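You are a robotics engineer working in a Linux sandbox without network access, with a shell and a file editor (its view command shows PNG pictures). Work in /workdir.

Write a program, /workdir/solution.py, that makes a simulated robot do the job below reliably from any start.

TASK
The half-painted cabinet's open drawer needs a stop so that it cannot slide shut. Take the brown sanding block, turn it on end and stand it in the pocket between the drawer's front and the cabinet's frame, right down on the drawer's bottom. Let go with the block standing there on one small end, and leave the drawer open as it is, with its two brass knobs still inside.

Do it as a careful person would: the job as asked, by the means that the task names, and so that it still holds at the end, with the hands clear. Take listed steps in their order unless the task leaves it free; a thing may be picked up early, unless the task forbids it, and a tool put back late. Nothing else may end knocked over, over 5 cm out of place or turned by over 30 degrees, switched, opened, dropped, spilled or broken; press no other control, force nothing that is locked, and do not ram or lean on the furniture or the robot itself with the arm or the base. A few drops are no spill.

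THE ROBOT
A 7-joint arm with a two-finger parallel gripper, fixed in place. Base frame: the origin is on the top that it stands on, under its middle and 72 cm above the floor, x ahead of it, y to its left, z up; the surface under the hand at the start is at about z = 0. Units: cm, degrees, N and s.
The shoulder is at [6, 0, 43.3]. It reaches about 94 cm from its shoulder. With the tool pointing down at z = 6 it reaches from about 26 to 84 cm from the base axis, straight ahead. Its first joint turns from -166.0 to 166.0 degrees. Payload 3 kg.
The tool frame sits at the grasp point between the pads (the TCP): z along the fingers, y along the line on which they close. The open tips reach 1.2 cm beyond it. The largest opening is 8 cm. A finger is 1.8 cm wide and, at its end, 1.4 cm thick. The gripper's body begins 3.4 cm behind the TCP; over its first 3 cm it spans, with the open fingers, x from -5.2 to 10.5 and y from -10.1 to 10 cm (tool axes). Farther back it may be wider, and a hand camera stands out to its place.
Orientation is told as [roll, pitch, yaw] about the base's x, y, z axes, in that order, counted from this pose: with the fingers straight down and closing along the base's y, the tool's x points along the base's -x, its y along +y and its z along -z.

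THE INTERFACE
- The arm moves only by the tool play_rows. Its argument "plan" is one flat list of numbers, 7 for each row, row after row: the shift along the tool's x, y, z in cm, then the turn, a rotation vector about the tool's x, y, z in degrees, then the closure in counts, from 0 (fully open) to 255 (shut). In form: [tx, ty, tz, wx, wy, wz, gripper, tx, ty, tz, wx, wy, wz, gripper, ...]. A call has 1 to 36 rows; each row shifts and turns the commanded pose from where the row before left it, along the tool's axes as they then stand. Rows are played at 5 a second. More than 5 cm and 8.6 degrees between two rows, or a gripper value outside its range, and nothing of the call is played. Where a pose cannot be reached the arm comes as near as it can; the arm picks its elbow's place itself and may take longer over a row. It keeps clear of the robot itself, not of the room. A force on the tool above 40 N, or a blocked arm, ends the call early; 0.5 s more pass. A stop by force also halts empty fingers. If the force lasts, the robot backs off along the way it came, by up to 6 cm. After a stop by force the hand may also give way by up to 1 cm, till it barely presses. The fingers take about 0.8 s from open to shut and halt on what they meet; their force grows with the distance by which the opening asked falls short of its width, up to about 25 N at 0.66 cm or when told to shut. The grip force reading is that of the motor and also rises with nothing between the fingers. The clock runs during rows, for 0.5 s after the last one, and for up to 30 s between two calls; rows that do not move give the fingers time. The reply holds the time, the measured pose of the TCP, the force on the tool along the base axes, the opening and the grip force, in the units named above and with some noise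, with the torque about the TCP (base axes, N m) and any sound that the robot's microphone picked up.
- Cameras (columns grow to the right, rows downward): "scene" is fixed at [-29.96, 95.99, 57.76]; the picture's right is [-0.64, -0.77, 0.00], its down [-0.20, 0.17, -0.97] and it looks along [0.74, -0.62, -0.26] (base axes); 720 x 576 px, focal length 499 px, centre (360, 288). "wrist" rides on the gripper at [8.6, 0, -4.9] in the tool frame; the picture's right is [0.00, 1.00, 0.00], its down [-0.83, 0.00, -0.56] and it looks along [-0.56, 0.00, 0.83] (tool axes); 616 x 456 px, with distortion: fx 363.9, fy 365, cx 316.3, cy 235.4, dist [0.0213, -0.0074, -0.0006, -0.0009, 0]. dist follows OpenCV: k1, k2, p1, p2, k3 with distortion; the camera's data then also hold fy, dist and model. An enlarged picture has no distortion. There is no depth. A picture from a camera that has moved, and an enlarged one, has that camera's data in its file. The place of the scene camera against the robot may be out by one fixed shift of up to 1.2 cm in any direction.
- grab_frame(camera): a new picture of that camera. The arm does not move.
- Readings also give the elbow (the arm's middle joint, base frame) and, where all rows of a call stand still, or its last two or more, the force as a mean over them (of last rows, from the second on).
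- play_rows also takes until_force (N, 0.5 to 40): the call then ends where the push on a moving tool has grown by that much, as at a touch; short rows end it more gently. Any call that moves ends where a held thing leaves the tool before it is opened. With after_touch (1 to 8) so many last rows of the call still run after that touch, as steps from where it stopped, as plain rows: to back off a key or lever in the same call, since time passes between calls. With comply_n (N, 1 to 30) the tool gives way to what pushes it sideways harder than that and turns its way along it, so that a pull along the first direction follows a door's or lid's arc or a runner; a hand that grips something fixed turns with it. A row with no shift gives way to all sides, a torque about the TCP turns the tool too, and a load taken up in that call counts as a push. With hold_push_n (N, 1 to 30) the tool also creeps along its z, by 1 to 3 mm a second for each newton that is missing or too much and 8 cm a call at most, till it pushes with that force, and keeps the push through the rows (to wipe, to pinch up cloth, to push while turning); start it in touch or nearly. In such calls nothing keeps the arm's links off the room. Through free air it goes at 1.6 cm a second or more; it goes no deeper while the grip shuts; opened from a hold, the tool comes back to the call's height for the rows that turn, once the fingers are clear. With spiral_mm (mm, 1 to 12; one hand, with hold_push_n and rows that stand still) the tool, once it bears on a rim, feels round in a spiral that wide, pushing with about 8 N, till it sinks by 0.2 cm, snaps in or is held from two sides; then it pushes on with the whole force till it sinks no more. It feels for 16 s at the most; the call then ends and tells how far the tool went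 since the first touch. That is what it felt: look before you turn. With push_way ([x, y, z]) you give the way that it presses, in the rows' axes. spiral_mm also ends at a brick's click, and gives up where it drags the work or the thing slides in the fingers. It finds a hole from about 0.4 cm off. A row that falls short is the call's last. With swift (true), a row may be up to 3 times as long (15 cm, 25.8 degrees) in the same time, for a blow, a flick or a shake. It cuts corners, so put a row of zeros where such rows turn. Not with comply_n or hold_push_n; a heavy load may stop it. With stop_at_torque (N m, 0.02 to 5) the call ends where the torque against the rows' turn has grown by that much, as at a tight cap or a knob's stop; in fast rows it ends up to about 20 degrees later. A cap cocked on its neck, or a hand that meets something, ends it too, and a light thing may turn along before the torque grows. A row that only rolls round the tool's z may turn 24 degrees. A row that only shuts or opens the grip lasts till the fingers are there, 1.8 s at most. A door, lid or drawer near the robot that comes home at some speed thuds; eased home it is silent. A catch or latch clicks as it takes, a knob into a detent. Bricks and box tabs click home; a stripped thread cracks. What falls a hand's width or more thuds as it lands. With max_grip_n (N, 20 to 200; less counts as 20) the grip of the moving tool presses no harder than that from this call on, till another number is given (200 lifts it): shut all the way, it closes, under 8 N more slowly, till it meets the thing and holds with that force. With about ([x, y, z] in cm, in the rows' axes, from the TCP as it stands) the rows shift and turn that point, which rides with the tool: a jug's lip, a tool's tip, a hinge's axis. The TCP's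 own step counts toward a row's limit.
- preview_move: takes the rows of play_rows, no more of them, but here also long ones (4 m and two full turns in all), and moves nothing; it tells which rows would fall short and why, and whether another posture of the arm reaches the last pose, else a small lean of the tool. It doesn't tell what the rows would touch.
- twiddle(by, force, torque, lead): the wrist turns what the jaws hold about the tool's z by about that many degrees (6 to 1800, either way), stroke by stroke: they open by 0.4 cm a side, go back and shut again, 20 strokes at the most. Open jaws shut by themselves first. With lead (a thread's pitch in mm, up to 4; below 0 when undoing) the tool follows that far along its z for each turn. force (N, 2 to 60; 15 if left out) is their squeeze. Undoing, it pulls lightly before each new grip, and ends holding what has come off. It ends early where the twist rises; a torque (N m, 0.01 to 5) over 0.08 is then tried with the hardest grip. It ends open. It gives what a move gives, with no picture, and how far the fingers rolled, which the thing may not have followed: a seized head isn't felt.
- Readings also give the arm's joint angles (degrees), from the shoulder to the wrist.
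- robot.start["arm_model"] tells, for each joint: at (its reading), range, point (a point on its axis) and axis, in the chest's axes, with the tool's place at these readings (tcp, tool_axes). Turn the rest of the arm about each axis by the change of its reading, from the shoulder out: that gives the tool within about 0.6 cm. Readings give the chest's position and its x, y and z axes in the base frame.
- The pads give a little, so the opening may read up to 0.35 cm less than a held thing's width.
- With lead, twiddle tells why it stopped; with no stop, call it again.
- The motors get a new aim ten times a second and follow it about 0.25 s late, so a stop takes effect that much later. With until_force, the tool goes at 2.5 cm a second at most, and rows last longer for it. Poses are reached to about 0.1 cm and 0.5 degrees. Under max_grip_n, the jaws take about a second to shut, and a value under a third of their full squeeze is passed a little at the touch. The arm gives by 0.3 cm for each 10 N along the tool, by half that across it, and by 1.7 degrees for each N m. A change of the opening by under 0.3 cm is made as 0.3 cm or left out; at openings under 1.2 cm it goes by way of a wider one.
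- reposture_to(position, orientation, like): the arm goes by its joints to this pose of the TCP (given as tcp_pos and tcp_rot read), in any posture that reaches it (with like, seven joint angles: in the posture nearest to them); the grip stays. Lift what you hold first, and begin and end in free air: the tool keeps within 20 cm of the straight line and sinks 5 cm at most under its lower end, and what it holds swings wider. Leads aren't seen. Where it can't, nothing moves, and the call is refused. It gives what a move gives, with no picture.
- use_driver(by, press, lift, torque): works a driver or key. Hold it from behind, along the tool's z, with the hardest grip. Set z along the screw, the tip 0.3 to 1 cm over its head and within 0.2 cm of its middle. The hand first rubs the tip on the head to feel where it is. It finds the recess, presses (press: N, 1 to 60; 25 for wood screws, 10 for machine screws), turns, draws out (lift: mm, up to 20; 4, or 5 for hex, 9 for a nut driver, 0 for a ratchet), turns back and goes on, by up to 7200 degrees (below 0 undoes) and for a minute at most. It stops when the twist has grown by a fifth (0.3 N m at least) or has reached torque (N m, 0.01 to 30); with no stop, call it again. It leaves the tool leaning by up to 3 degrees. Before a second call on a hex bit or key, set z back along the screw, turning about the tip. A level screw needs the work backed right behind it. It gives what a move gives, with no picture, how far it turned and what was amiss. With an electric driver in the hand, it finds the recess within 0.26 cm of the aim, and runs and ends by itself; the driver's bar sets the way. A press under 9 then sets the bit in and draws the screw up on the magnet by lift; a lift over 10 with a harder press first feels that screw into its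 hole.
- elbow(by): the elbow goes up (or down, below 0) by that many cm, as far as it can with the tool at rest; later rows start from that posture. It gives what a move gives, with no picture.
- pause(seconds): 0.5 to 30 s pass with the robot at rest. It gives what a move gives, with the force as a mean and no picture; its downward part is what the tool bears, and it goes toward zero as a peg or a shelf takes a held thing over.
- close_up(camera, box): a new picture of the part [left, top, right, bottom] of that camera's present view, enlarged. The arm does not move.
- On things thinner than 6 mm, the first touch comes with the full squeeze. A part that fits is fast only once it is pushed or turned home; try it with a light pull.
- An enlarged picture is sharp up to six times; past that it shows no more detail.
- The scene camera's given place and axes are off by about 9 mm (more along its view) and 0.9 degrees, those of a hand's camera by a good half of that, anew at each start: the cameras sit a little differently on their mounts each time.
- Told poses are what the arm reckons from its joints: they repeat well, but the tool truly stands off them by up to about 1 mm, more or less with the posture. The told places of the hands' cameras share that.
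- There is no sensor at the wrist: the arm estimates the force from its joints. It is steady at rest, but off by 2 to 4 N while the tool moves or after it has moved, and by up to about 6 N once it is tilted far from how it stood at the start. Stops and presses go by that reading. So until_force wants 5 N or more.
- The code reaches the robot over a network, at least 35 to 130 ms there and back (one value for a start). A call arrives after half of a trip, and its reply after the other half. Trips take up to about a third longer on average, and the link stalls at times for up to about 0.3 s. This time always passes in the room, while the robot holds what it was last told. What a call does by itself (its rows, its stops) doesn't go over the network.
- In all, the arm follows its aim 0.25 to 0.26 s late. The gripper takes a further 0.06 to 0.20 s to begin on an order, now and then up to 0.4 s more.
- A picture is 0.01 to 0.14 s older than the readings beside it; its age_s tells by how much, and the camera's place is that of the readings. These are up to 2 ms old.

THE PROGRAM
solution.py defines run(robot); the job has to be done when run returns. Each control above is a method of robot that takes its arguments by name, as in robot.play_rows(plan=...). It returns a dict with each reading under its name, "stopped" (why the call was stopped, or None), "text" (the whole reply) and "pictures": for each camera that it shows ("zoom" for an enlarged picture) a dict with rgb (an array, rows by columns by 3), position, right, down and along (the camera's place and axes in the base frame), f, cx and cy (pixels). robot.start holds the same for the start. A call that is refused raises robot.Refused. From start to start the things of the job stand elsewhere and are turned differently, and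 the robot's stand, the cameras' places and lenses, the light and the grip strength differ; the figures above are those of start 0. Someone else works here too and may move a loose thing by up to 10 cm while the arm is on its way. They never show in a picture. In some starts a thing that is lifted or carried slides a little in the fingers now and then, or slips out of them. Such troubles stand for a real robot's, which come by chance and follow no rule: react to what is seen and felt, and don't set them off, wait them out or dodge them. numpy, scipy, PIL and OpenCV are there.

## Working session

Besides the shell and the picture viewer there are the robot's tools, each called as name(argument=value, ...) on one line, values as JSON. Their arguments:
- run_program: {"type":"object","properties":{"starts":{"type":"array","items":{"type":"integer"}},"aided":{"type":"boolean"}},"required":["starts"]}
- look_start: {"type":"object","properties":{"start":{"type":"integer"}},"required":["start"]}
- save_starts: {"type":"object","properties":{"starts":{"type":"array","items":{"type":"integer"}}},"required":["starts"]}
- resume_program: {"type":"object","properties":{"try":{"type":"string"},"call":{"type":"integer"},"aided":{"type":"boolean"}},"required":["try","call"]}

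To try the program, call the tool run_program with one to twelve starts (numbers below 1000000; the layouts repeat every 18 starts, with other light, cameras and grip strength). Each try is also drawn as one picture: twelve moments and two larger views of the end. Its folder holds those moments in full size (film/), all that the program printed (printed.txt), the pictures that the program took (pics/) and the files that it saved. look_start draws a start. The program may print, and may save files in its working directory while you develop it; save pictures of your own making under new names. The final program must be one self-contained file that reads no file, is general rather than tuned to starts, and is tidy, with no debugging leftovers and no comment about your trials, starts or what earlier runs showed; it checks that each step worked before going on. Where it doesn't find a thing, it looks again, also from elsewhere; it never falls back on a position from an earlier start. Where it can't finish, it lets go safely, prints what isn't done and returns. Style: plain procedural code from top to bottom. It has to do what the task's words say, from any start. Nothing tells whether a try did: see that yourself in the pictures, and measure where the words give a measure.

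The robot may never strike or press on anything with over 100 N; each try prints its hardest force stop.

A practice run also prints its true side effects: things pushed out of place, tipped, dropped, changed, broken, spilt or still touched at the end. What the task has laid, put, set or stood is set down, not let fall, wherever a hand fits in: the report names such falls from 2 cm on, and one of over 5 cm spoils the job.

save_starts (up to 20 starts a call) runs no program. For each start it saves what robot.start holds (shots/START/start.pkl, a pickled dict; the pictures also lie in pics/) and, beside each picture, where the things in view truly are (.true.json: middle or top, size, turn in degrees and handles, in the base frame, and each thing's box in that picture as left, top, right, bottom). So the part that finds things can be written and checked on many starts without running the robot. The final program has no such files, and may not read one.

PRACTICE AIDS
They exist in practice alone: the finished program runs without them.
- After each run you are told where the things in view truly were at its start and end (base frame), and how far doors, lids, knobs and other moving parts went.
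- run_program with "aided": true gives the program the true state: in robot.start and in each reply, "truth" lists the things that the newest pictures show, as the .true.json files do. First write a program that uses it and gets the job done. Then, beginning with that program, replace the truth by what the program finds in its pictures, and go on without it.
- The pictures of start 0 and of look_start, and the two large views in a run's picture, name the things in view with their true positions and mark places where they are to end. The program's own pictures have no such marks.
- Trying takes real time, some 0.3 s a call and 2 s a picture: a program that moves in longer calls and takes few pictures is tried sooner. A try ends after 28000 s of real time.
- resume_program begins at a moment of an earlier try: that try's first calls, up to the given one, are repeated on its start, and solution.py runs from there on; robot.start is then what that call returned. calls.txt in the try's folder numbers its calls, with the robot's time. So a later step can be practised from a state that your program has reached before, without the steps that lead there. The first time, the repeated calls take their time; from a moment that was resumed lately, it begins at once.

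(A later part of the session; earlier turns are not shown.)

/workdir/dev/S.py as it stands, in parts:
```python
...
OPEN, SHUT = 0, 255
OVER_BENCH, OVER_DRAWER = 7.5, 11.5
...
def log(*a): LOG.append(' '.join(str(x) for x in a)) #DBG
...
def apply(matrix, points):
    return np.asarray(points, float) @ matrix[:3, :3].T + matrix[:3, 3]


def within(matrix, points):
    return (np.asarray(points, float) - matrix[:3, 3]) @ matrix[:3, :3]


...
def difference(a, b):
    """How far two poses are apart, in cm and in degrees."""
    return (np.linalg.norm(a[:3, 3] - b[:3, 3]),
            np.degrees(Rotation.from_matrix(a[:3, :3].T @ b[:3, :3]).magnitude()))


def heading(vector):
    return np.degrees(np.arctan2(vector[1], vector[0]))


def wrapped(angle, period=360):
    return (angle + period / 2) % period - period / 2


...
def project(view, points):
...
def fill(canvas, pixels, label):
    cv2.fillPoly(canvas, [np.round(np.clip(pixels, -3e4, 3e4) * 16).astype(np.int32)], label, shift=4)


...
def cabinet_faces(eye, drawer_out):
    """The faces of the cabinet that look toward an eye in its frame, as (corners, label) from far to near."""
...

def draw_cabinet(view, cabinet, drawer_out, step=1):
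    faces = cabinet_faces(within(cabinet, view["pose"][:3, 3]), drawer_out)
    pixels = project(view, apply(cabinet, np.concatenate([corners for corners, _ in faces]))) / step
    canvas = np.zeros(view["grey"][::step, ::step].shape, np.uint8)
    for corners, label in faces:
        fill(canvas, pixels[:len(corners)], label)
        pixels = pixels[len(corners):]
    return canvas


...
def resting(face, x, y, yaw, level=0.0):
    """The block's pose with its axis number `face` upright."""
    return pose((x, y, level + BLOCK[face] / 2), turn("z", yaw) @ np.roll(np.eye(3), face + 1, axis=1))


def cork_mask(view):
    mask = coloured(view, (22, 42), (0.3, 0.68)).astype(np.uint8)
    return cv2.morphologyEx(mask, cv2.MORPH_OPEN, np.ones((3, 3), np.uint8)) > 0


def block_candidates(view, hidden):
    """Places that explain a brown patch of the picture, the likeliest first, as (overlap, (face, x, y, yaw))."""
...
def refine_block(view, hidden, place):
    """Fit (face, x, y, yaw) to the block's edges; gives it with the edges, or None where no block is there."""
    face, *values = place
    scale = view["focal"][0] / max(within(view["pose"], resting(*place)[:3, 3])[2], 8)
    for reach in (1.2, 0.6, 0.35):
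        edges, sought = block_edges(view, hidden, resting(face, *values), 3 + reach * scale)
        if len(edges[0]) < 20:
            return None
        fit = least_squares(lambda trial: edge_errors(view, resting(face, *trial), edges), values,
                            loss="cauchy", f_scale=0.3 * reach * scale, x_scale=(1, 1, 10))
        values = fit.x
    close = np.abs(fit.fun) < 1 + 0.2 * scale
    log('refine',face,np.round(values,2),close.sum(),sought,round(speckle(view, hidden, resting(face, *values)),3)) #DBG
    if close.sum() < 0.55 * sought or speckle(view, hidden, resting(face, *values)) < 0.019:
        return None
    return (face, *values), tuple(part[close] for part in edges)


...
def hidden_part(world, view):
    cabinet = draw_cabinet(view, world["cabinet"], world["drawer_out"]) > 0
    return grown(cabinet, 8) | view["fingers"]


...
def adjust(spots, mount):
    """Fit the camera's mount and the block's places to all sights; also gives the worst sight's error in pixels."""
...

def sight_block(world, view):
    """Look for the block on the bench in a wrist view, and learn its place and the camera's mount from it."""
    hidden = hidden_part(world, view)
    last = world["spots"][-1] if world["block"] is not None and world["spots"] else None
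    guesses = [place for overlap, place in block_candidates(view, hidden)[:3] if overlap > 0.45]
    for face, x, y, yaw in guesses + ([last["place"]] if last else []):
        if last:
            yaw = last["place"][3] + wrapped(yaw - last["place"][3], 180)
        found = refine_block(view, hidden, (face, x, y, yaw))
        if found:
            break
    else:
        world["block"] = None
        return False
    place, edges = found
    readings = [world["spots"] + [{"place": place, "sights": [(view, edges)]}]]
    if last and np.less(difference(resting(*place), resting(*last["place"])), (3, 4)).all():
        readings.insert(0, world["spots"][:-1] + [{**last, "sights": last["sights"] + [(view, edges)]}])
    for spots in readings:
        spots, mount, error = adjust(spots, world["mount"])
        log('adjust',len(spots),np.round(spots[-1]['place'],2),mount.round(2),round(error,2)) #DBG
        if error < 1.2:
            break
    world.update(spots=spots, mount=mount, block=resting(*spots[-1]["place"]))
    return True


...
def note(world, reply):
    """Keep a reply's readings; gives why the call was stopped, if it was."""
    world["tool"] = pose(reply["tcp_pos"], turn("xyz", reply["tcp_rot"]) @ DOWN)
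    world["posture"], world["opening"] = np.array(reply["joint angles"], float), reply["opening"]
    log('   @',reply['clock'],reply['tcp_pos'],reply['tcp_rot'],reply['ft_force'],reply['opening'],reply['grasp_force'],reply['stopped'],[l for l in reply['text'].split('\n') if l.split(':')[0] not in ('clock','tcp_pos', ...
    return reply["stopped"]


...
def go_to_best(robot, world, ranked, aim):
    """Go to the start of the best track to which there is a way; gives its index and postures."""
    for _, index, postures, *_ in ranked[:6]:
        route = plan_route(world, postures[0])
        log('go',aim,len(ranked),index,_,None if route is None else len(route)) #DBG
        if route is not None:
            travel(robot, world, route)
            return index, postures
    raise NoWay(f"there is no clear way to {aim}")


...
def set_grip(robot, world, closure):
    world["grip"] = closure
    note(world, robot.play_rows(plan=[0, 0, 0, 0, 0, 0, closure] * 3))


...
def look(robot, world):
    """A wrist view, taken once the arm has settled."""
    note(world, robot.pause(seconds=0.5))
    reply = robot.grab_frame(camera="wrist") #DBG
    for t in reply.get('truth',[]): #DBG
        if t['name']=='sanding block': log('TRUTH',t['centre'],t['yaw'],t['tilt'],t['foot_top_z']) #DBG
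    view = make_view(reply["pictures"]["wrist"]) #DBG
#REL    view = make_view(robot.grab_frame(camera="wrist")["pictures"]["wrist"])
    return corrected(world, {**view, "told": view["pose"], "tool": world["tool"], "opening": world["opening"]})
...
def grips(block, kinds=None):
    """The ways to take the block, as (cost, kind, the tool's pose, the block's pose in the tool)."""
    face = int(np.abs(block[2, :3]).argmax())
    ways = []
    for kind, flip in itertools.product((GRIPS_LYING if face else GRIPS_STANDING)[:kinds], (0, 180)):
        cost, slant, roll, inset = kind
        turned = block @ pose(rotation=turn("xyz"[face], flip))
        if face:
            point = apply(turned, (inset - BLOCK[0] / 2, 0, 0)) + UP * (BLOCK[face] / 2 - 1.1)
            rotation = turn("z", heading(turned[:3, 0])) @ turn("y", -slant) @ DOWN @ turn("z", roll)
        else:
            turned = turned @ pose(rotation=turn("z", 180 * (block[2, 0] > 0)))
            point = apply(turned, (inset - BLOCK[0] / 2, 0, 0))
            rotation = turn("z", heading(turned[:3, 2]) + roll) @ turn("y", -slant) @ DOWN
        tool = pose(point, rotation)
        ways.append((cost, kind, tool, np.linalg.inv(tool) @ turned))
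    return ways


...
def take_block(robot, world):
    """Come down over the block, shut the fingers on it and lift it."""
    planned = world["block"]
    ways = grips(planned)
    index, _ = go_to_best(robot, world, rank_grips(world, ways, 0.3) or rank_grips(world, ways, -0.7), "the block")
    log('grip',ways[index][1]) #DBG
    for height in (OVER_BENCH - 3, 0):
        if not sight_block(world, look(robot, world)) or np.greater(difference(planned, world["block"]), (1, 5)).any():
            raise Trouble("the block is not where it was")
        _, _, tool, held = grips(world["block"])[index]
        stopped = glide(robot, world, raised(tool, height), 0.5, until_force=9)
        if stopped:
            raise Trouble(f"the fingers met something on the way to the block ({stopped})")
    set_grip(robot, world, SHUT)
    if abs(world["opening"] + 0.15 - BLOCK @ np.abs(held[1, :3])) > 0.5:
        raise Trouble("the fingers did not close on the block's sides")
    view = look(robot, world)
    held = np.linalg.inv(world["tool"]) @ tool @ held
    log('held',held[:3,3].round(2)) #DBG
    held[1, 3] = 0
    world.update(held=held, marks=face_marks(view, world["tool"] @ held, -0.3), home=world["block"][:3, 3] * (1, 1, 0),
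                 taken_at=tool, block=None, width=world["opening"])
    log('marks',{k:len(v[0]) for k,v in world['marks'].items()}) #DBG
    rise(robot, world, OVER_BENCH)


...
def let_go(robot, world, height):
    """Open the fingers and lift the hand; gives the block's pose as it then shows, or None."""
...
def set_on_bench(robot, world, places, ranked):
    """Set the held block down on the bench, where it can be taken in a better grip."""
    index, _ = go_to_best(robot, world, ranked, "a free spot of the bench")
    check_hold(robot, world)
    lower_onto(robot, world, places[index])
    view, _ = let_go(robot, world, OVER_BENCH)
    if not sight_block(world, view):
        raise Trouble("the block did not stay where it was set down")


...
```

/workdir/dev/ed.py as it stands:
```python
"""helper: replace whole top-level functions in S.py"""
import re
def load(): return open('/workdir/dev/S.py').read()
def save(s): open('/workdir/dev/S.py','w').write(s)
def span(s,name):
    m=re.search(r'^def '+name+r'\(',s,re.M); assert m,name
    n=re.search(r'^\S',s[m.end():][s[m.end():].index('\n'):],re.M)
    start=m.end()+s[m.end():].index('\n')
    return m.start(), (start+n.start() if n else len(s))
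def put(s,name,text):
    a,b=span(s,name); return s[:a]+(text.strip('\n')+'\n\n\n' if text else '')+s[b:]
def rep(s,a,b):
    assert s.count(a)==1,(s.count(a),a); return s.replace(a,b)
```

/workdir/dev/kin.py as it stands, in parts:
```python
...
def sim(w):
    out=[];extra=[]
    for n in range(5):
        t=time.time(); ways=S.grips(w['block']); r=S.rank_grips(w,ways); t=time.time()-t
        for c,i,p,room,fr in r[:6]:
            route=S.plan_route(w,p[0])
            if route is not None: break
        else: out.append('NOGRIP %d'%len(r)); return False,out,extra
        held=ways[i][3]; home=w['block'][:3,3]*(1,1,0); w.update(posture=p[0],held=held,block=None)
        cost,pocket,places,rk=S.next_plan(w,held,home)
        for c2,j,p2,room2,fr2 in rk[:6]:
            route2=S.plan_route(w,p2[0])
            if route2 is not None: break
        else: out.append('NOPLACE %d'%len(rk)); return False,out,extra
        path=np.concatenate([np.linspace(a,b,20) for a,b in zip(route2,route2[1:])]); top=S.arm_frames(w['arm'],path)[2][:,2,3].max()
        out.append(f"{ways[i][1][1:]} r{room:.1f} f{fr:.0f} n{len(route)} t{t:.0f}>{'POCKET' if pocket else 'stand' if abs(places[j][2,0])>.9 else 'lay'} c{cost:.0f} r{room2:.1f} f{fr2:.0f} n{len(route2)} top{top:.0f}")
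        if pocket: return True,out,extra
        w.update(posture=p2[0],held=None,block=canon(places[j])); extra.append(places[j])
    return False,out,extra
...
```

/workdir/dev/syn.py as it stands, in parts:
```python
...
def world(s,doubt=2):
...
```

```bash
cd /workdir/dev && cp S.py ../solution.py; sed -i 's/r=S.rank_grips(w,ways);/r=S.rank_grips(w,ways,0.3) or S.rank_grips(w,ways,-0.7);/' kin.py && python kin.py | cut -c1-150
```

```text
0 True (0, 180, 5.0) r2.0 f7 n2 t5>lay c35 r3.7 f7 n3 top11 | (40, 180, 2.7) r2.1 f7 n3 t6>stand c24 r3.4 f7 n3 top20 | (12, 0, 2.4) r2.5 f7 n3 t1>POC
1 True (0, 180, 2.0) r2.4 f7 n3 t2>lay c35 r2.9 f7 n3 top13 | (40, 180, 2.7) r2.5 f7 n3 t5>stand c24 r3.7 f7 n4 top32 | (12, 0, 2.4) r2.5 f7 n4 t0>POC
2 True (18, 0, 2.4) r1.1 f7 n3 t3>stand c33 r1.4 f7 n4 top29 | (12, 0, 2.4) r2.5 f7 n4 t1>POCKET c1 r2.5 f7 n5 top72
3 True (35, 180, 2.7) r0.4 f5 n3 t4>stand c25 r3.2 f7 n3 top20 | (12, 0, 2.4) r2.5 f7 n3 t0>POCKET c1 r2.5 f7 n5 top66
4 True (18, 0, 2.4) r2.5 f7 n2 t3>stand c31 r2.6 f7 n3 top16 | (12, 0, 2.4) r2.5 f7 n3 t0>POCKET c1 r2.5 f7 n4 top67
5 True (-18, 180, 2.0) r0.7 f7 n3 t1>lay c48 r1.8 f6 n3 top14 | (40, 180, 2.7) r1.3 f7 n4 t4>stand c23 r3.8 f7 n4 top16 | (12, 0, 2.4) r2.5 f7 n4 t0>P
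6 True (35, 180, 2.7) r1.0 f2 n3 t5>stand c25 r3.1 f7 n3 top16 | (20, 0, 2.4) r2.5 f7 n3 t0>POCKET c2 r2.0 f7 n5 top67
7 True (0, 180, 2.0) r2.5 f7 n3 t6>lay c33 r4.0 f7 n3 top12 | (40, 180, 2.7) r2.5 f5 n3 t6>stand c24 r4.0 f7 n3 top18 | (12, 0, 2.4) r2.5 f7 n3 t1>POC
8 True (18, 0, 2.4) r2.3 f7 n3 t5>stand c32 r2.9 f7 n3 top16 | (12, 0, 2.4) r2.5 f7 n3 t0>POCKET c2 r2.5 f7 n4 top69
10 True (35, 180, 2.7) r1.5 f5 n4 t4>stand c27 r2.6 f7 n3 top18 | (12, 0, 2.4) r2.5 f7 n3 t0>POCKET c2 r2.5 f7 n5 top66
11 True (-18, 0, 2.0) r1.3 f7 n2 t1>lay c41 r3.0 f7 n2 top9 | (40, 180, 2.7) r1.2 f7 n3 t5>stand c25 r2.2 f6 n6 top31 | (12, 0, 2.4) r2.5 f7 n4 t1>POC
12 True (0, 180, 2.0) r2.1 f7 n2 t5>lay c41 r2.1 f7 n3 top17 | (40, 180, 2.7) r1.7 f7 n3 t6>stand c23 r4.0 f7 n5 top22 | (12, 0, 2.4) r2.5 f7 n3 t1>PO
13 True (20, 180, 2.0) r0.1 f7 n3 t4>lay c38 r3.1 f6 n2 top9 | (40, 180, 2.7) r2.5 f7 n3 t3>stand c24 r3.3 f7 n4 top16 | (12, 0, 2.4) r1.3 f3 n3 t0>PO
14 True (0, 180, 5.0) r2.5 f7 n3 t5>lay c34 r3.9 f7 n3 top11 | (40, 180, 2.7) r2.5 f7 n3 t7>stand c23 r4.0 f7 n4 top20 | (12, 0, 2.4) r2.5 f7 n3 t1>PO
15 True (20, 180, 2.0) r1.0 f7 n3 t2>lay c34 r3.2 f7 n3 top18 | (40, 180, 2.7) r2.5 f7 n3 t6>stand c24 r3.2 f7 n3 top25 | (12, 0, 2.4) r2.5 f7 n3 t1>P
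17 True (40, 180, 2.7) r1.1 f6 n2 t5>stand c23 r4.0 f7 n2 top16 | (12, 0, 2.4) r2.5 f7 n3 t1>POCKET c1 r2.5 f7 n5 top68
```

run_program(starts=[0], aided=true)

```text
start 0: the program ran to its end; ended at 316 s after 220 calls; force stops 0; side effects: none; picture: runs/010_start0/film.png
truly, at the start (base frame, cm): sanding block middle [37.3, 63.5, 1.5], turned -136.0 degrees; drawer top [46.5, 35.2, 42.4], turned -90.0 degrees; wet paint brush middle [54.6, 22.7, 53.7], turned 91.0 degrees; spare brass knob middle [45.0, 25.0, 43.7], turned -90.0 degrees; cabinet drawer middle [45.7, 35.2, 45.1], slid to 13.0 (shut 0.0, open 13.0); brass drop pull middle [36.0, 35.1, 44.4], turned to 0.0 degrees (shut 0.0, open 150.0); spare brass knob middle [45.0, 46.0, 43.7], turned -90.0 degrees
truly, at the end (base frame, cm): sanding block middle [28.2, 69.4, 5.5], turned 14.0 degrees; brush water tub middle [25.0, 85.0, 5.0], turned -90.0 degrees; teal paint jar lid middle [22.5, 57.5, 0.7], turned -90.0 degrees; narrow paint brush middle [39.2, 88.2, 0.5], turned -94.0 degrees; teal paint jar middle [34.0, 47.0, 4.4], turned -110.0 degrees; wide paint brush middle [46.1, 88.2, 0.8], turned -82.0 degrees; black rag middle [22.0, 29.3, 1.4], its own corners [[24.5, 29.9, 0.1], [25.1, 35.4, 0.1], [14.3, 32.6, 0.2], [22.4, 19.5, 0.1]], 42% lying open; mirror door middle [52.9, 35.2, 25.1], turned to 0.0 degrees (shut 0.0, open 120.0)
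truly, parts that move: cabinet drawer slides from 0 (shut) to 130 (open) mm: 130 at the start, 130 to 130 on the way, 130 at the end; brass drop pull turns from 0 (shut) to 150 (open) degrees: 0 at the start, 0 to 0 on the way, 0 at the end; mirror door turns from 0 (shut) to 120 (open) degrees: 0 at the start, 0 to 0 on the way, 0 at the end; desk fan speed dial turns from 0 (shut) to 120 (open) degrees: 0 at the start, 0 to 0 on the way, 0 at the end
Trying again: the block did not stay where it was set down.
Trying again: the hand was stopped as it rose (stopped in row 5: the held thing left the tool; the commanded pose is now the measured one).
Trying again: the hand was stopped as it rose (stopped in row 6: the held thing left the tool; the commanded pose is now the measured one).
Trying again: the block did not stay where it was set down.
Trying again: the block is not where it was.
Trying again: the block is not where it was.
Trying again: the block is not where it was.
Not done.
```

```bash
cd /workdir/runs/010_start0 && awk '/^onward/{n++} n==1' log.txt | grep -v '^travel' | sed 's/np.float64//g' | cut -c1-170 | head -60; ls pics | head -40 | tr '\n' ' '
```

```text
onward {(0, 180, 5.0): 39.3, (0, 0, 2.0): 41.4, (0, 180, 2.0): 39.9, (-18, 0, 2.0): 40.9, (-18, 180, 2.0): 39.6, (18, 0, 2.4): 34.2}
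go the block 34 6 [(2.1579322338619153), (7.0)] 2
   @ 37.2 [28.13, 63.22, 27.52] [8.1, 11.6, 169.7] [-1.1, -1.2, 1.0] 7.99 0.0 None []
   @ 39.7 [36.95, 63.23, 9.38] [-0.2, 0.0, -136.6] [0.9, 0.5, 1.8] 7.99 0.0 None []
grip (0, 0, 180, 5.0)
   @ 40.7 [36.98, 63.2, 9.39] [-0.1, 0.0, -136.7] [1.1, 0.7, 1.8] 7.99 0.1 None ['mean force: [1.0, 0.69, 1.79]']
TRUTH [37.3, 63.5, 1.5] -136.0 0 [0.0, 3.0]
refine 2 [37.3  63.2  43.49] 91 91 0.049
adjust 1 [ 2.   37.27 63.55 43.55] [ 0.09  0.67 -0.56 -0.39  0.37 -0.16] 0.53
glide [36.9  63.21  6.4 ] [   0.     0.  -136.5] {'until_force': 9}
   @ 42.8 [36.86, 63.26, 6.35] [-0.1, 0.0, -136.7] [0.2, 0.6, 1.7] 7.99 0.0 None []
   @ 43.9 [36.87, 63.26, 6.38] [-0.1, 0.0, -136.7] [0.3, 0.6, 1.5] 7.99 0.1 None ['mean force: [0.3, 0.6, 1.57]']
TRUTH [37.3, 63.5, 1.5] -136.0 0 [0.0, 3.0]
refine 2 [37.23 63.53 43.55] 97 97 0.04
adjust 1 [ 2.   37.27 63.57 43.57] [ 0.08  0.6  -0.56 -0.48  0.37 -0.17] 0.52
glide [36.91 63.23  1.9 ] [   0.     0.  -136.4] {'until_force': 9}
   @ 46.4 [36.89, 63.17, 1.9] [0.2, 0.0, -136.4] [1.2, 0.4, 1.4] 7.99 0.0 None []
   @ 48.0 [36.88, 63.17, 1.9] [0.2, 0.0, -136.0] [1.5, 0.6, 1.3] 6.16 25.1 None ['mean force: [1.41, 0.51, 1.33]']
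   @ 49.0 [36.88, 63.17, 1.9] [0.2, 0.0, -136.0] [1.5, 0.6, 1.5] 6.16 25.4 None ['mean force: [1.5, 0.57, 1.38]']
TRUTH [37.3, 63.5, 1.5] -136.0 0 [0.0, 3.0]
held [ 0.56 -0.01  0.4 ]
marks {(0, 1): 234, (2, 1): 657}
glide [36.88 63.17  9.4 ] [   0.2    0.  -136. ] {}
   @ 50.9 [36.92, 63.18, 9.46] [0.2, 0.0, -136.0] [-0.2, 0.2, 0.2] 6.16 24.8 None []
   @ 52.0 [36.93, 63.17, 9.4] [0.2, 0.0, -136.0] [0.0, 0.3, 0.4] 6.16 24.5 None ['mean force: [0.01, 0.31, 0.38]']
TRUTH [37.3, 63.5, 9.0] -136.0 0 [7.5, 10.5]
match 608 [-0.07  0.01  0.    0.02  0.03  0.01] 0.12
hold [ 0.5  -0.01  0.4 ] block [37.28 63.52  9.  ] tilt 0.0
go a free spot of the bench 77 22 [(3.2), (7.0)] 3
   @ 53.9 [36.42, 70.97, 17.11] [-8.6, 5.7, -159.6] [0.2, 1.3, 1.3] 6.16 25.0 None []
   @ 55.4 [42.81, 63.78, 9.43] [0.1, 0.2, 160.5] [-0.9, 1.0, 1.3] 6.16 24.4 None []
   @ 56.5 [42.83, 63.76, 9.42] [0.1, 0.2, 160.6] [-0.6, 0.8, 1.5] 6.16 25.6 None ['mean force: [-0.51, 0.87, 1.41]']
TRUTH [43.4, 63.6, 9.0] 160.0 0 [7.5, 10.5]
match 554 [ 0.01 -0.   -0.01 -0.1   0.09 -0.02] 0.15
hold [ 0.51 -0.    0.41] block [43.31 63.59  9.02] tilt 0.1
glide [42.8  63.74  3.42] [  0.1   0.1 160.4] {'until_force': 9}
   @ 59.7 [42.79, 63.72, 3.42] [0.2, 0.2, 160.1] [0.7, 0.3, 1.1] 6.16 24.8 None []
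   @ 60.7 [42.77, 63.72, 3.4] [0.2, 0.2, 160.1] [0.8, 0.2, 0.8] 6.16 25.1 None ['mean force: [0.74, 0.21, 0.9]']
TRUTH [43.3, 63.5, 3.0] 160.0 0 [1.5, 4.5]
match 589 [ 0.06  0.01 -0.01  0.    0.02  0.03] 0.15
hold [ 0.57 -0.02  0.41] block [43.31 63.54  2.99] tilt 0.1
glide [42.74 63.75  1.01] [  0.1   0.1 160.4] {'until_force': 5}
   @ 65.4 [42.81, 63.83, 1.87] [0.2, 0.0, 160.6] [0.0, 0.1, 2.2] 6.16 24.7 stopped in row 19: the force on the tool changed by as much as was asked; the commanded pose no
   @ 66.5 [42.75, 63.71, 1.91] [0.2, 0.1, 160.6] [0.6, 0.0, 1.2] 6.16 25.2 None ['mean force: [0.6, 0.03, 1.4]']
TRUTH [43.3, 63.5, 1.5] 160.0 0 [0.0, 3.0]
match 590 [-0.02  0.01  0.01  0.04  0.02  0.  ] 0.15
hold [ 0.55 -0.03  0.41] block [43.28 63.55  1.5 ] tilt 0.1
   @ 68.1 [42.75, 63.71, 1.9] [0.2, 0.1, 160.6] [0.7, -0.1, 0.8] 7.96 0.1 None ['mean force: [0.7, -0.07, 0.89]']
glide [42.75 63.71  9.4 ] [  0.2   0.1 160.6] {}
   @ 69.8 [42.79, 63.69, 9.36] [0.2, 0.1, 160.6] [-0.1, 1.3, 0.6] 7.96 0.0 None []
   @ 70.9 [42.79, 63.7, 9.39] [0.2, 0.1, 160.6] [0.0, 1.2, 0.7] 7.96 0.0 None ['mean force: [-0.01, 1.21, 0.69]']
TRUTH [43.3, 63.5, 1.5] 160.0 0 [0.0, 3.0]
match 444 [-0.01 -0.03 -0.12  0.05 -0.03 -0.  ] 0.11
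TROUBLE the block did not stay where it was set down
   @ 72.7 [42.79, 63.7, 9.38] [0.2, 0.1, 160.6] [-0.1, 1.2, 0.7] 7.96 0.0 None ['mean force: [-0.01, 1.21, 0.71]']
patch 0.92 [  2.   41.8  62.6 159. ] 0.061
patch 0.61 [  1.  -17.3  21.2  10. ] 0.007
patch 0.48 [  2.   22.9 -19.1 104.9] 0.008
go a view of the bench 355 43 [(6.0), (7.0)] 3
   @ 75.8 [36.93, 69.04, 25.32] [-0.6, 3.6, 163.0] [-0.6, -0.5, 1.0] 7.96 0.2 None []
000_scene.json 000_scene.png 000_wrist.json 000_wrist.png 001_scene.json 001_scene.png 004_wrist.json 004_wrist.png 005_scene.json 005_scene.png 006_zoom.json 006_zoom.png 007_zoom.json 007_zoom.png 008_zoom.json 008_zoom.png 014_wrist.json 014_wrist.png 018_wrist.json 018_wrist.png 021_wrist.json 021_wrist.png 025_wrist.json 025_wrist.png 030_wrist.json 030_wrist.png 034_wrist.json 034_wrist.png 039_wrist.json 039_wrist.png 042_wrist.json 042_wrist.png 047_wrist.json 047_wrist.png 051_wrist.json 051_wrist.png 055_wrist.json 055_wrist.png 060_wrist.json 060_wrist.png 
```

View /workdir/runs/010_start0/film.png

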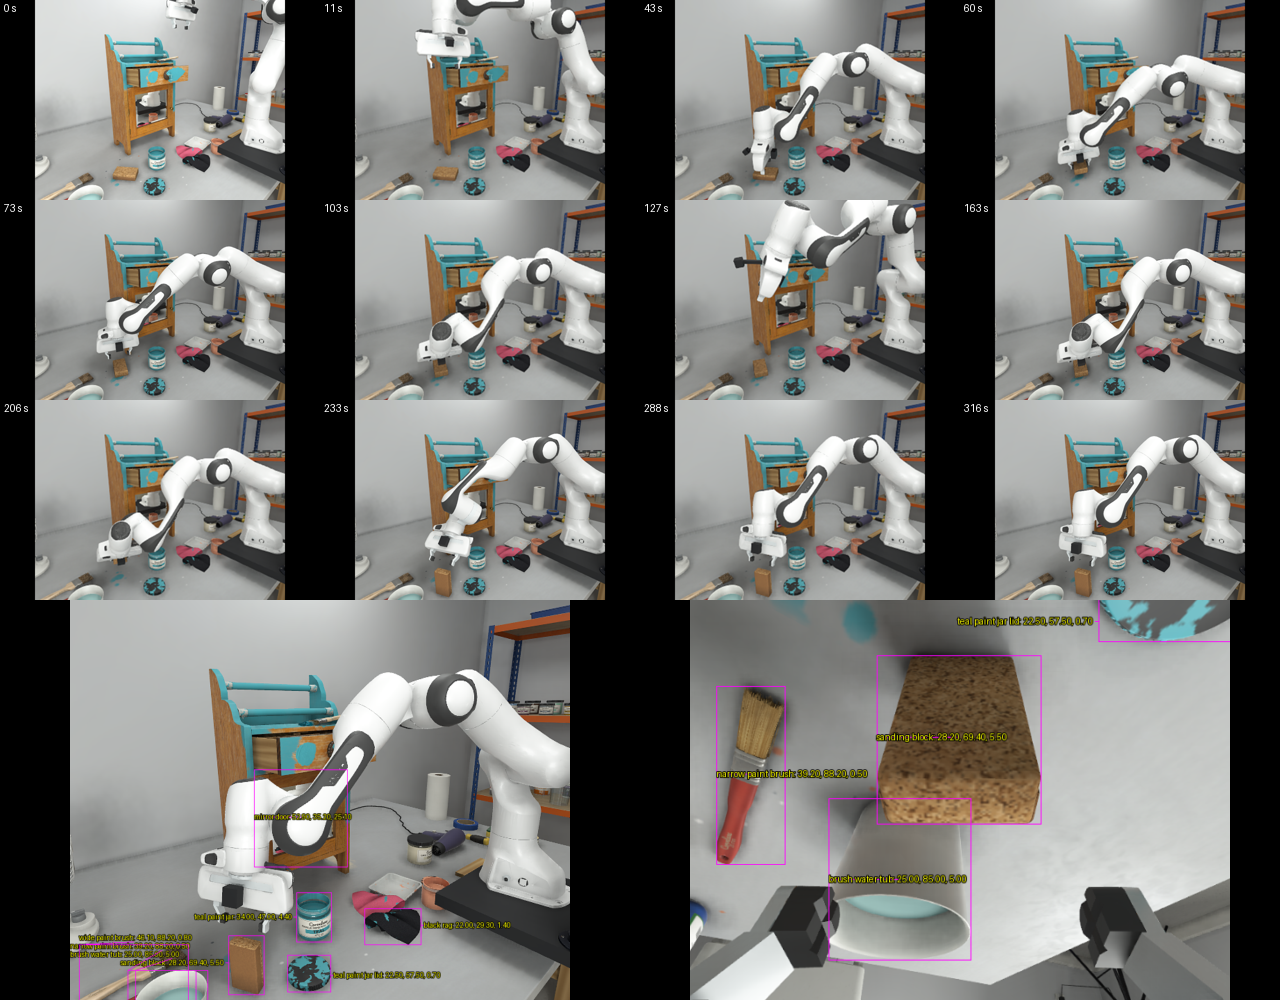

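```bash
cd /workdir/runs/010_start0 && grep -v '^travel' log.txt | sed 's/np.float64//g; s/\[.mean force.*//' | cut -c1-190 > l2.txt; grep -n -B9 -A3 'TROUBLE the hand was stopped' l2.txt; grep -n -B6 'TROUBLE the block is not' l2.txt | head -8; grep TRUTH l2.txt | uniq | head -20
```

```text
134-glide [40.63 64.51  1.9 ] [  0.   40.  160.4] {'until_force': 9}
135-   @ 109.5 [40.68, 64.57, 1.88] [0.0, 39.7, 160.3] [0.6, 0.5, 2.4] 7.96 0.1 None []
136-   @ 110.9 [40.67, 64.58, 1.87] [0.3, 40.1, 160.4] [0.4, 0.7, 2.8] 6.16 24.6 None 
137-   @ 112.0 [40.67, 64.58, 1.87] [0.3, 40.1, 160.4] [0.4, 0.7, 2.9] 6.16 24.7 None 
138-TRUTH [43.3, 63.6, 1.5] 160.0 0 [0.0, 3.0]
139-held [1.89 0.07 2.08]
140-marks {(2, 1): 958}
141-glide [40.67 64.58  9.37] [  0.3  40.1 160.4] {}
142-   @ 113.6 [40.62, 64.45, 7.68] [-0.1, 40.2, 160.5] [1.1, 0.1, 1.4] 1.76 0.1 stopped in row 5: the held thing left the tool; the commanded pose is now the measured one ['stopped in row 5: th
143:TROUBLE the hand was stopped as it rose (stopped in row 5: the held thing left the tool; the commanded pose is now the measured one)
144-   @ 115.1 [40.62, 64.45, 7.68] [-0.1, 40.1, 160.5] [0.4, -0.3, 1.1] 0.0 19.4 None 
145-   @ 117.1 [40.62, 64.45, 7.67] [-0.1, 40.1, 160.5] [0.3, -0.3, 1.2] 7.99 0.0 None 
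146-glide [40.62 64.45 10.67] [ -0.1  40.1 160.5] {'until_force': 12}
--
189-glide [40.42 64.65  1.9 ] [  0.   40.  159.9] {'until_force': 9}
190-   @ 155.7 [40.41, 64.59, 1.91] [-0.1, 39.6, 159.8] [-0.6, 0.1, -0.2] 7.99 0.1 None []
191-   @ 157.0 [40.41, 64.59, 1.91] [-0.1, 39.6, 159.8] [-0.5, 0.4, 0.4] 6.16 24.7 None 
192-   @ 158.1 [40.41, 64.59, 1.91] [-0.1, 39.6, 159.8] [-0.5, 0.4, 0.4] 6.16 25.0 None 
193-TRUTH [43.1, 63.6, 1.5] 160.0 0 [0.0, 3.0]
194-held [ 1.89 -0.06  2.09]
195-marks {(2, 1): 969}
196-glide [40.41 64.59  9.41] [ -0.1  39.6 159.8] {}
197-   @ 160.1 [40.43, 64.64, 8.97] [0.2, 39.5, 160.2] [0.5, 0.0, 0.4] 0.0 18.9 stopped in row 6: the held thing left the tool; the commanded pose is now the measured one ['stopped in row 6: the
198:TROUBLE the hand was stopped as it rose (stopped in row 6: the held thing left the tool; the commanded pose is now the measured one)
199-   @ 161.6 [40.41, 64.62, 8.98] [0.1, 39.5, 160.2] [0.6, 0.5, 0.7] 0.0 18.8 None 
200-   @ 163.4 [40.41, 64.62, 8.97] [0.1, 39.5, 160.2] [0.6, 0.6, 0.7] 7.96 0.1 None 
201-patch 0.7 [  2.   41.4  62.8 161.3] 0.061
314-onward {(12, 0, 2.4): 1.3, (0, 0, 2.4): 3.7, (20, 0, 2.4): 2.3, (30, 0, 2.4): 9.5, (12, 90, 2.4): 1.3}
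315-go the block 23 0 [(2.5), (7.0)] 2
316-   @ 260.7 [28.14, 69.47, 16.08] [-0.1, -11.9, 120.2] [-0.3, -0.2, 0.4] 7.96 0.0 None []
317-grip (0, 12, 0, 2.4)
318-   @ 261.8 [28.12, 69.47, 16.1] [-0.1, -11.9, 120.3] [-0.3, -0.2, 0.5] 7.96 0.1 None 
319-TRUTH [28.2, 69.4, 5.5] 14.0 90 [0.0, 11.0]
320:TROUBLE the block is not where it was
--
TRUTH [37.3, 63.5, 1.5] -136.0 0 [0.0, 3.0]
TRUTH [37.3, 63.5, 9.0] -136.0 0 [7.5, 10.5]
TRUTH [43.4, 63.6, 9.0] 160.0 0 [7.5, 10.5]
TRUTH [43.3, 63.5, 3.0] 160.0 0 [1.5, 4.5]
TRUTH [43.3, 63.5, 1.5] 160.0 0 [0.0, 3.0]
TRUTH [43.3, 63.6, 1.5] 160.0 0 [0.0, 3.0]
TRUTH [43.1, 63.6, 1.5] 160.0 0 [0.0, 3.0]
TRUTH [43.1, 63.5, 1.5] 159.0 0 [0.0, 3.0]
TRUTH [43.1, 63.6, 1.5] 159.0 0 [0.0, 3.0]
TRUTH [43.1, 63.6, 9.0] 159.0 0 [7.5, 10.5]
TRUTH [28.1, 69.5, 12.9] 39.0 90 [7.4, 18.5]
TRUTH [28.1, 69.5, 6.9] 39.0 90 [1.4, 12.5]
TRUTH [28.2, 69.4, 5.5] 10.0 90 [0.0, 11.0]
TRUTH [28.2, 69.4, 5.5] 14.0 90 [0.0, 11.0]
```

```bash
cd /workdir/dev && python - <<'E'
from ed import *
s=load()
s=put(s,'draw_cabinet','''
def in_front(corners, depths):
    """The part of a polygon where the depth, given for its corners, is above zero."""
    kept = []
    for a, b, near, far in zip(corners, np.roll(corners, -1, axis=0), depths, np.roll(depths, -1)):
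        if near > 0:
            kept.append(a)
        if (near > 0) != (far > 0):
            kept.append(a + (b - a) * near / (near - far))
    return kept


def draw_cabinet(view, cabinet, drawer_out, step=1):
    camera = np.linalg.inv(cabinet) @ view["pose"]
    faces = []
    for corners, label in cabinet_faces(camera[:3, 3], drawer_out):
        depths = within(camera, corners)[:, 2] - 3
        if depths.max() > 0:
            faces.append((corners if depths.min() > 0 else in_front(np.array(corners, float), depths), label))
    canvas = np.zeros(view["grey"][::step, ::step].shape, np.uint8)
    if faces:
        pixels = project(view, apply(cabinet, np.concatenate([corners for corners, _ in faces]))) / step
        for corners, label in faces:
            fill(canvas, pixels[:len(corners)], label)
            pixels = pixels[len(corners):]
    return canvas
''')
s=rep(s,'''def cork_mask(''','''def place_of(block):
    """The (face, x, y, yaw) nearest to a pose of the block."""
    face = int(np.abs(block[2, :3]).argmax())
    return face, block[0, 3], block[1, 3], heading(block[:3, (face + 1) % 3])


def cork_mask(''')
s=rep(s,'''"""Fit (face, x, y, yaw) to the block's edges; gives it with the edges, or None where no block is there."""''',
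 '''"""Fit (face, x, y, yaw) to the block's outline; gives (share of it found, place, edges), or None."""''')
s=rep(s,'''    return (face, *values), tuple(part[close] for part in edges)''','''    return close.sum() / (sought + 10), (face, *values), tuple(part[close] for part in edges)''')
s=put(s,'sight_block','''
def sight_block(world, view):
    """Look for the block on the bench in a wrist view, and learn its place and the camera's mount from it."""
    hidden = hidden_part(world, view)
    guesses = [place for overlap, place in block_candidates(view, hidden)[:3] if overlap > 0.45]
    if world["block"] is not None:
        known = place_of(world["block"])
        guesses = [known] + [(face, x, y, known[3] + wrapped(yaw - known[3], 180)) for face, x, y, yaw in guesses]
    fits = [fit for fit in (refine_block(view, hidden, guess) for guess in guesses) if fit]
    if not fits:
        world["block"] = None
        return False
    _, place, edges = max(fits, key=lambda fit: fit[0])
    readings = [world["spots"] + [{"place": place, "sights": [(view, edges)], "touched": False}]]
    for last in world["spots"][-1:]:
        if not last["touched"] and np.less(difference(resting(*place), resting(*last["place"])), (3, 4)).all():
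            readings.insert(0, world["spots"][:-1] + [{**last, "sights": last["sights"] + [(view, edges)]}])
    for spots in readings:
        spots, mount, error = adjust(spots, world["mount"])
        log('adjust',len(spots),np.round(spots[-1]['place'],2),mount.round(2),round(error,2)) #DBG
        if error < 1.2:
            break
    world.update(spots=spots, mount=mount, block=resting(*spots[-1]["place"]))
    return True
''')
s=rep(s,'''    set_grip(robot, world, SHUT)
''','''    world["spots"][-1]["touched"] = True
    set_grip(robot, world, SHUT)
''')
s=rep(s,'''    face = int(np.abs(block[2, :3]).argmax())
    ways = []''','''    face = place_of(block)[0]
    ways = []''')
s=rep(s,'''    view, _ = let_go(robot, world, OVER_BENCH)
''','''    view, _ = let_go(robot, world, OVER_BENCH)
    world["block"] = places[index]
''')
s=rep(s,'''        if t['name']=='sanding block': log('TRUTH',t['centre'],t['yaw'],t['tilt'],t['foot_top_z']) #DBG
''','''        if t['name']=='sanding block': log('TRUTH',t['centre'],t['yaw'],t['tilt'],t['foot_top_z']) #DBG
        elif 'centre' in t and 'knob' not in t['name'] and np.linalg.norm(np.subtract(world.setdefault('T',{}).setdefault(t['name'],t['centre']),t['centre']))>0.3: log('MOVED',t['name'],world['T'].pop(t['name']),t['centre']) #DBG
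''')
s=rep(s,"reply['stopped'],[l for l in reply['text'].split('\\n') if l.split(':')[0] not in (","str(reply['stopped'])[:60],[l for l in reply['text'].split('\\n') if l[:7]!='stopped' and l.split(':')[0] not in ('mean force',")
s=rep(s,"log('go',aim,len(ranked),index,_,","log('go',aim,len(ranked),index,np.round(_,1),")
save(s)
E
cp S.py ../solution.py
```

```text
(no output)
```

run_program(starts=[0,9,16], aided=true)

```text
start 0: the program ran to its end; ended at 164 s after 113 calls; force stops 0; side effects: none; picture: runs/011_start0/film.png
truly, at the start (base frame, cm): sanding block middle [37.3, 63.5, 1.5], turned -136.0 degrees; drawer top [46.5, 35.2, 42.4], turned -90.0 degrees; wet paint brush middle [54.6, 22.7, 53.7], turned 91.0 degrees; spare brass knob middle [45.0, 25.0, 43.7], turned -90.0 degrees; cabinet drawer middle [45.7, 35.2, 45.1], slid to 13.0 (shut 0.0, open 13.0); brass drop pull middle [36.0, 35.1, 44.4], turned to 0.0 degrees (shut 0.0, open 150.0); spare brass knob middle [45.0, 46.0, 43.7], turned -90.0 degrees
truly, at the end (base frame, cm): sanding block middle [46.6, 35.3, 47.9], turned -180.0 degrees; drawer top [46.5, 35.2, 42.4], turned -90.0 degrees; cabinet drawer middle [45.7, 35.2, 45.1], slid to 13.0 (shut 0.0, open 13.0); wet paint brush middle [54.6, 22.7, 53.7], turned 91.0 degrees; brass drop pull middle [36.0, 35.1, 44.4], turned to 0.0 degrees (shut 0.0, open 150.0); spare brass knob middle [45.0, 25.0, 43.7], turned -90.0 degrees; spare brass knob middle [45.0, 46.0, 43.7], turned -90.0 degrees; mirrored cabinet middle [61.5, 35.2, 34.1], turned -90.0 degrees; mirror door middle [52.9, 35.2, 25.1], turned to 0.0 degrees (shut 0.0, open 120.0)
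truly, parts that move: cabinet drawer slides from 0 (shut) to 130 (open) mm: 130 at the start, 130 to 130 on the way, 130 at the end; brass drop pull turns from 0 (shut) to 150 (open) degrees: 0 at the start, 0 to 0 on the way, 0 at the end; mirror door turns from 0 (shut) to 120 (open) degrees: 0 at the start, 0 to 0 on the way, 0 at the end; desk fan speed dial turns from 0 (shut) to 120 (open) degrees: 0 at the start, 0 to 0 on the way, 0 at the end
Done.

start 9: the program ran to its end; ended at 313 s after 295 calls; force stops 0; side effects: sanding block is still touched; picture: runs/011_start9/film.png
truly, at the start (base frame, cm): sanding block middle [40.8, -34.5, 1.5], turned -39.0 degrees; brass drop pull middle [36.0, -59.9, 44.4], turned to 0.0 degrees (shut 0.0, open 150.0)
truly, at the end (base frame, cm): sanding block middle [34.4, -34.0, 8.5], turned 101.0 degrees; teal paint jar middle [34.0, -48.0, 4.4], turned -110.0 degrees; teal paint jar lid middle [22.5, -37.5, 0.7], turned -90.0 degrees; brush water tub middle [25.0, -10.0, 5.0], turned -90.0 degrees; narrow paint brush middle [39.2, -6.8, 0.5], turned -94.0 degrees; wide paint brush middle [46.1, -6.8, 0.8], turned -82.0 degrees; mirror door middle [52.9, -59.8, 25.1], turned to 0.0 degrees (shut 0.0, open 120.0); black rag middle [22.0, -65.7, 1.4], its own corners [[24.5, -65.1, 0.1], [25.1, -59.6, 0.1], [14.3, -62.4, 0.2], [22.4, -75.5, 0.1]], 42% lying open; pink rag middle [30.5, -69.8, 1.4], its own corners [[30.2, -72.4, 0.1], [24.8, -73.5, 0.1], [26.6, -62.4, 0.2], [40.4, -69.3, 0.1]], 42% lying open; brass drop pull middle [36.0, -59.9, 44.4], turned to 0.0 degrees (shut 0.0, open 150.0); cabinet drawer middle [45.6, -59.8, 45.1], slid to 13.0 (shut 0.0, open 13.0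); mirrored cabinet middle [61.5, -59.8, 34.1], turned -90.0 degrees
truly, parts that move: brass drop pull turns from 0 (shut) to 150 (open) degrees: 0 at the start, 0 to 0 on the way, 0 at the end; cabinet drawer slides from 0 (shut) to 130 (open) mm: 130 at the start, 130 to 130 on the way, 130 at the end; desk fan vanes turns from 0 (shut) to 180 (open) degrees: 0 at the start, 0 to 0 on the way, 0 at the end; mirror door turns from 0 (shut) to 120 (open) degrees: 0 at the start, 0 to 0 on the way, 0 at the end; water mister trigger turns from 0 (shut) to 20 (open) degrees: -0 at the start, -0 to -0 on the way, -0 at the end
Trying again: the block does not come to stand.
Trying again: the block does not come to stand.
Trying again: the block does not come to stand.
Trying again: the block does not come to stand.
Trying again: the block does not come to stand.
Trying again: the block does not come to stand.
Trying again: the block does not come to stand.
Not done.

start 16: the program ran to its end; ended at 187 s after 123 calls; force stops 0; side effects: none; picture: runs/011_start16/film.png
truly, at the start (base frame, cm): sanding block middle [56.2, -43.2, 1.5], turned -122.0 degrees; drawer top [30.2, -46.5, 42.4], turned 180.0 degrees; cabinet drawer middle [30.2, -45.7, 45.1], slid to 13.0 (shut 0.0, open 13.0); spare brass knob middle [41.0, -45.0, 43.7], turned 180.0 degrees; brass drop pull middle [30.1, -36.0, 44.4], turned to 0.0 degrees (shut 0.0, open 150.0); wet paint brush middle [17.7, -54.6, 53.7], turned 1.0 degrees; mirrored cabinet middle [30.2, -61.5, 34.1], turned 180.0 degrees
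truly, at the end (base frame, cm): sanding block middle [30.3, -46.7, 47.9], turned -90.0 degrees; drawer top [30.2, -46.5, 42.4], turned 180.0 degrees; cabinet drawer middle [30.2, -45.7, 45.1], slid to 13.0 (shut 0.0, open 13.0); wet paint brush middle [17.7, -54.6, 53.7], turned 1.0 degrees; brass drop pull middle [30.1, -36.0, 44.4], turned to -0.0 degrees (shut 0.0, open 150.0); spare brass knob middle [20.0, -45.0, 43.7], turned 180.0 degrees; spare brass knob middle [41.0, -45.0, 43.7], turned 180.0 degrees; mirrored cabinet middle [30.2, -61.5, 34.1], turned 180.0 degrees; mirror door middle [30.2, -52.9, 25.1], turned to 0.0 degrees (shut 0.0, open 120.0)
truly, parts that move: cabinet drawer slides from 0 (shut) to 130 (open) mm: 130 at the start, 130 to 130 on the way, 130 at the end; brass drop pull turns from 0 (shut) to 150 (open) degrees: 0 at the start, 0 to 0 on the way, -0 at the end; mirror door turns from 0 (shut) to 120 (open) degrees: 0 at the start, 0 to 0 on the way, 0 at the end
Trying again: the hand was stopped as it rose (stopped in row 5: the held thing left the tool; the commanded pose is now the measured one).
Done.
```

```bash
cd /workdir/runs; grep -v '^travel' 011_start9/log.txt | grep -m1 -B44 'TROUBLE' | cut -c1-150 | head -34; echo; grep -v '^travel' 011_start16/log.txt | grep -E -B7 'TROUBLE|^grip' | cut -c1-150 | grep -v -E 'refine|adjust|onward' | head -26; grep -h MOVED 011*/log.txt
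```

```text
match 96 [0.   0.   0.   0.05 0.03 0.08] 0.15
hold [-2.73 -0.08  1.41] block [ 34.4  -34.19   6.26] tilt 0.3
glide [ 34.73 -33.76   7.64] [ 0.1 71.6 40.2] {'until_force': 5}
   @ 72.3 [34.75, -33.81, 9.3] [-0.2, 71.9, 39.8] [-0.6, 1.6, 3.6] 6.15 23.9 stopped in row 3: the force on the tool changed by as much a []
   @ 73.4 [34.75, -33.81, 9.3] [-0.2, 71.9, 39.7] [-0.6, 1.6, 3.5] 6.15 23.6 None []
TRUTH [34.4, -34.0, 5.5] 154.0 90 [0.0, 11.0]
match 97 [-0.   -0.01 -0.   -0.14 -0.1  -0.11] 0.18
hold [-2.73 -0.09  1.42] block [ 34.43 -34.2    6.26] tilt 0.3
glide [ 34.73 -33.75   7.64] [ 0.5 71.7 40.4] {'until_force': 5}
   @ 74.8 [34.77, -33.82, 9.3] [-0.2, 71.9, 39.8] [-0.7, 1.7, 3.6] 6.15 23.8 stopped in row 3: the force on the tool changed by as much a []
   @ 75.9 [34.77, -33.82, 9.3] [-0.3, 71.9, 39.7] [-0.7, 1.6, 3.5] 6.15 23.8 None []
TRUTH [34.4, -34.0, 5.5] 156.0 90 [0.0, 11.0]
match 100 [-0.    0.01  0.02  0.11 -0.1   0.06] 0.17
hold [-2.73 -0.07  1.4 ] block [ 34.45 -34.19   6.27] tilt 0.2
glide [ 34.73 -33.76   7.63] [ 0.3 71.8 40.3] {'until_force': 5}
   @ 77.5 [34.76, -33.82, 9.3] [-0.2, 71.9, 39.8] [-0.7, 1.6, 3.7] 6.15 23.8 stopped in row 3: the force on the tool changed by as much a []
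   @ 78.5 [34.77, -33.83, 9.3] [-0.3, 71.9, 39.7] [-0.6, 1.5, 3.5] 6.15 23.9 None []
TRUTH [34.4, -34.0, 5.5] 154.0 90 [0.0, 11.0]
match 90 [ 0.01  0.   -0.03  0.02  0.3   0.04] 0.17
hold [-2.73 -0.07  1.43] block [ 34.43 -34.21   6.26] tilt 0.4
glide [ 34.74 -33.75   7.64] [ 0.1 71.5 40.2] {'until_force': 5}
   @ 80.1 [34.76, -33.83, 9.3] [-0.2, 71.9, 39.8] [-0.9, 1.7, 3.7] 6.15 24.4 stopped in row 4: the force on the tool changed by as much a []
   @ 81.1 [34.76, -33.84, 9.3] [-0.2, 71.9, 39.7] [-0.8, 1.7, 3.6] 6.15 24.2 None []
TRUTH [34.4, -34.1, 5.5] 158.0 90 [0.0, 11.0]
match 91 [ 0.   -0.01  0.01 -0.14 -0.09 -0.16] 0.18
hold [-2.73 -0.08  1.42] block [ 34.43 -34.23   6.26] tilt 0.4
glide [ 34.73 -33.75   7.64] [ 0.7 71.6 40.6] {'until_force': 5}
   @ 82.9 [34.76, -33.84, 9.3] [-0.2, 71.9, 39.8] [-1.0, 1.8, 3.9] 6.15 24.2 stopped in row 4: the force on the tool changed by as much a []
   @ 83.9 [34.76, -33.85, 9.3] [-0.1, 71.9, 39.9] [-1.0, 1.1, 4.1] 6.15 23.5 None []
TRUTH [34.4, -34.1, 5.5] 104.0 90 [0.0, 11.0]
match 98 [-0.02  0.03  0.02  0.12 -0.23  0.32] 0.18
hold [-2.72 -0.05  1.4 ] block [ 34.42 -34.2    6.28] tilt 0.1
glide [ 34.74 -33.77   7.62] [-0.4 71.9 39.7] {'until_force': 5}
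   @ 85.3 [34.77, -33.85, 9.32] [0.9, 71.7, 40.8] [-1.2, 1.8, 4.6] 6.15 24.6 stopped in row 3: the force on the tool changed by as much a []

cabinet [ 30.36 -52.39 -88.82  12.98] 0.93
knobs [[-7.2, 10.8], [-7.6, -10.3]]
go the block 32 1 [0.9 7. ] 2
   @ 40.8 [57.67, -40.83, 9.35] [0.1, 40.3, 58.0] [1.6, -1.6, -1.6] 8.0 0.0 None []
grip (0, 40, 180, 2.7)
--
   @ 49.3 [57.52, -40.85, 1.96] [-0.2, 39.9, 58.4] [0.5, -1.0, -1.0] 6.15 38.8 None []
   @ 50.4 [57.52, -40.85, 1.95] [-0.2, 39.9, 58.4] [0.6, -1.1, -0.9] 6.15 38.5 None []
TRUTH [56.1, -43.2, 1.5] -121.0 0 [0.0, 3.0]
held [ 1.81 -0.05  2.1 ]
marks {(2, 1): 876}
glide [ 57.52 -40.85   9.45] [-0.2 39.9 58.4] {}
   @ 52.1 [57.56, -40.84, 8.92] [-0.1, 40.0, 58.2] [1.7, -3.1, -0.9] 0.0 29.8 stopped in row 5: the held thing left the tool; the commande []
TROUBLE the hand was stopped as it rose (stopped in row 5: the held thing left the tool; the commanded pose is now the measured one)
--
cabinet [ 30.32 -52.17 -89.73  12.84] 0.93
knobs [[-7.2, 10.6], [-7.2, -10.4]]
go the block 25 1 [1.3 7. ] 2
   @ 103.5 [63.9, -36.8, 27.88] [16.5, 29.4, 110.9] [1.2, -2.3, -0.4] 7.97 0.0 None []
   @ 105.6 [57.41, -41.06, 9.46] [-0.1, 40.1, 59.6] [-0.2, -3.5, -1.7] 7.97 0.1 None []
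grip (0, 40, 180, 2.7)
--
go the block 30 0 [2.5 7. ] 4
   @ 142.7 [67.68, -22.31, 18.81] [2.8, -42.9, 42.9] [-0.2, -1.4, 0.6] 7.95 0.0 None []
   @ 144.4 [70.03, -26.7, 22.22] [-4.1, -35.8, 45.5] [1.7, -0.8, -1.3] 7.95 0.0 None []
   @ 146.0 [64.95, -28.26, 16.08] [-0.1, -12.1, 40.1] [0.2, -1.6, -2.1] 7.95 0.1 None []
```

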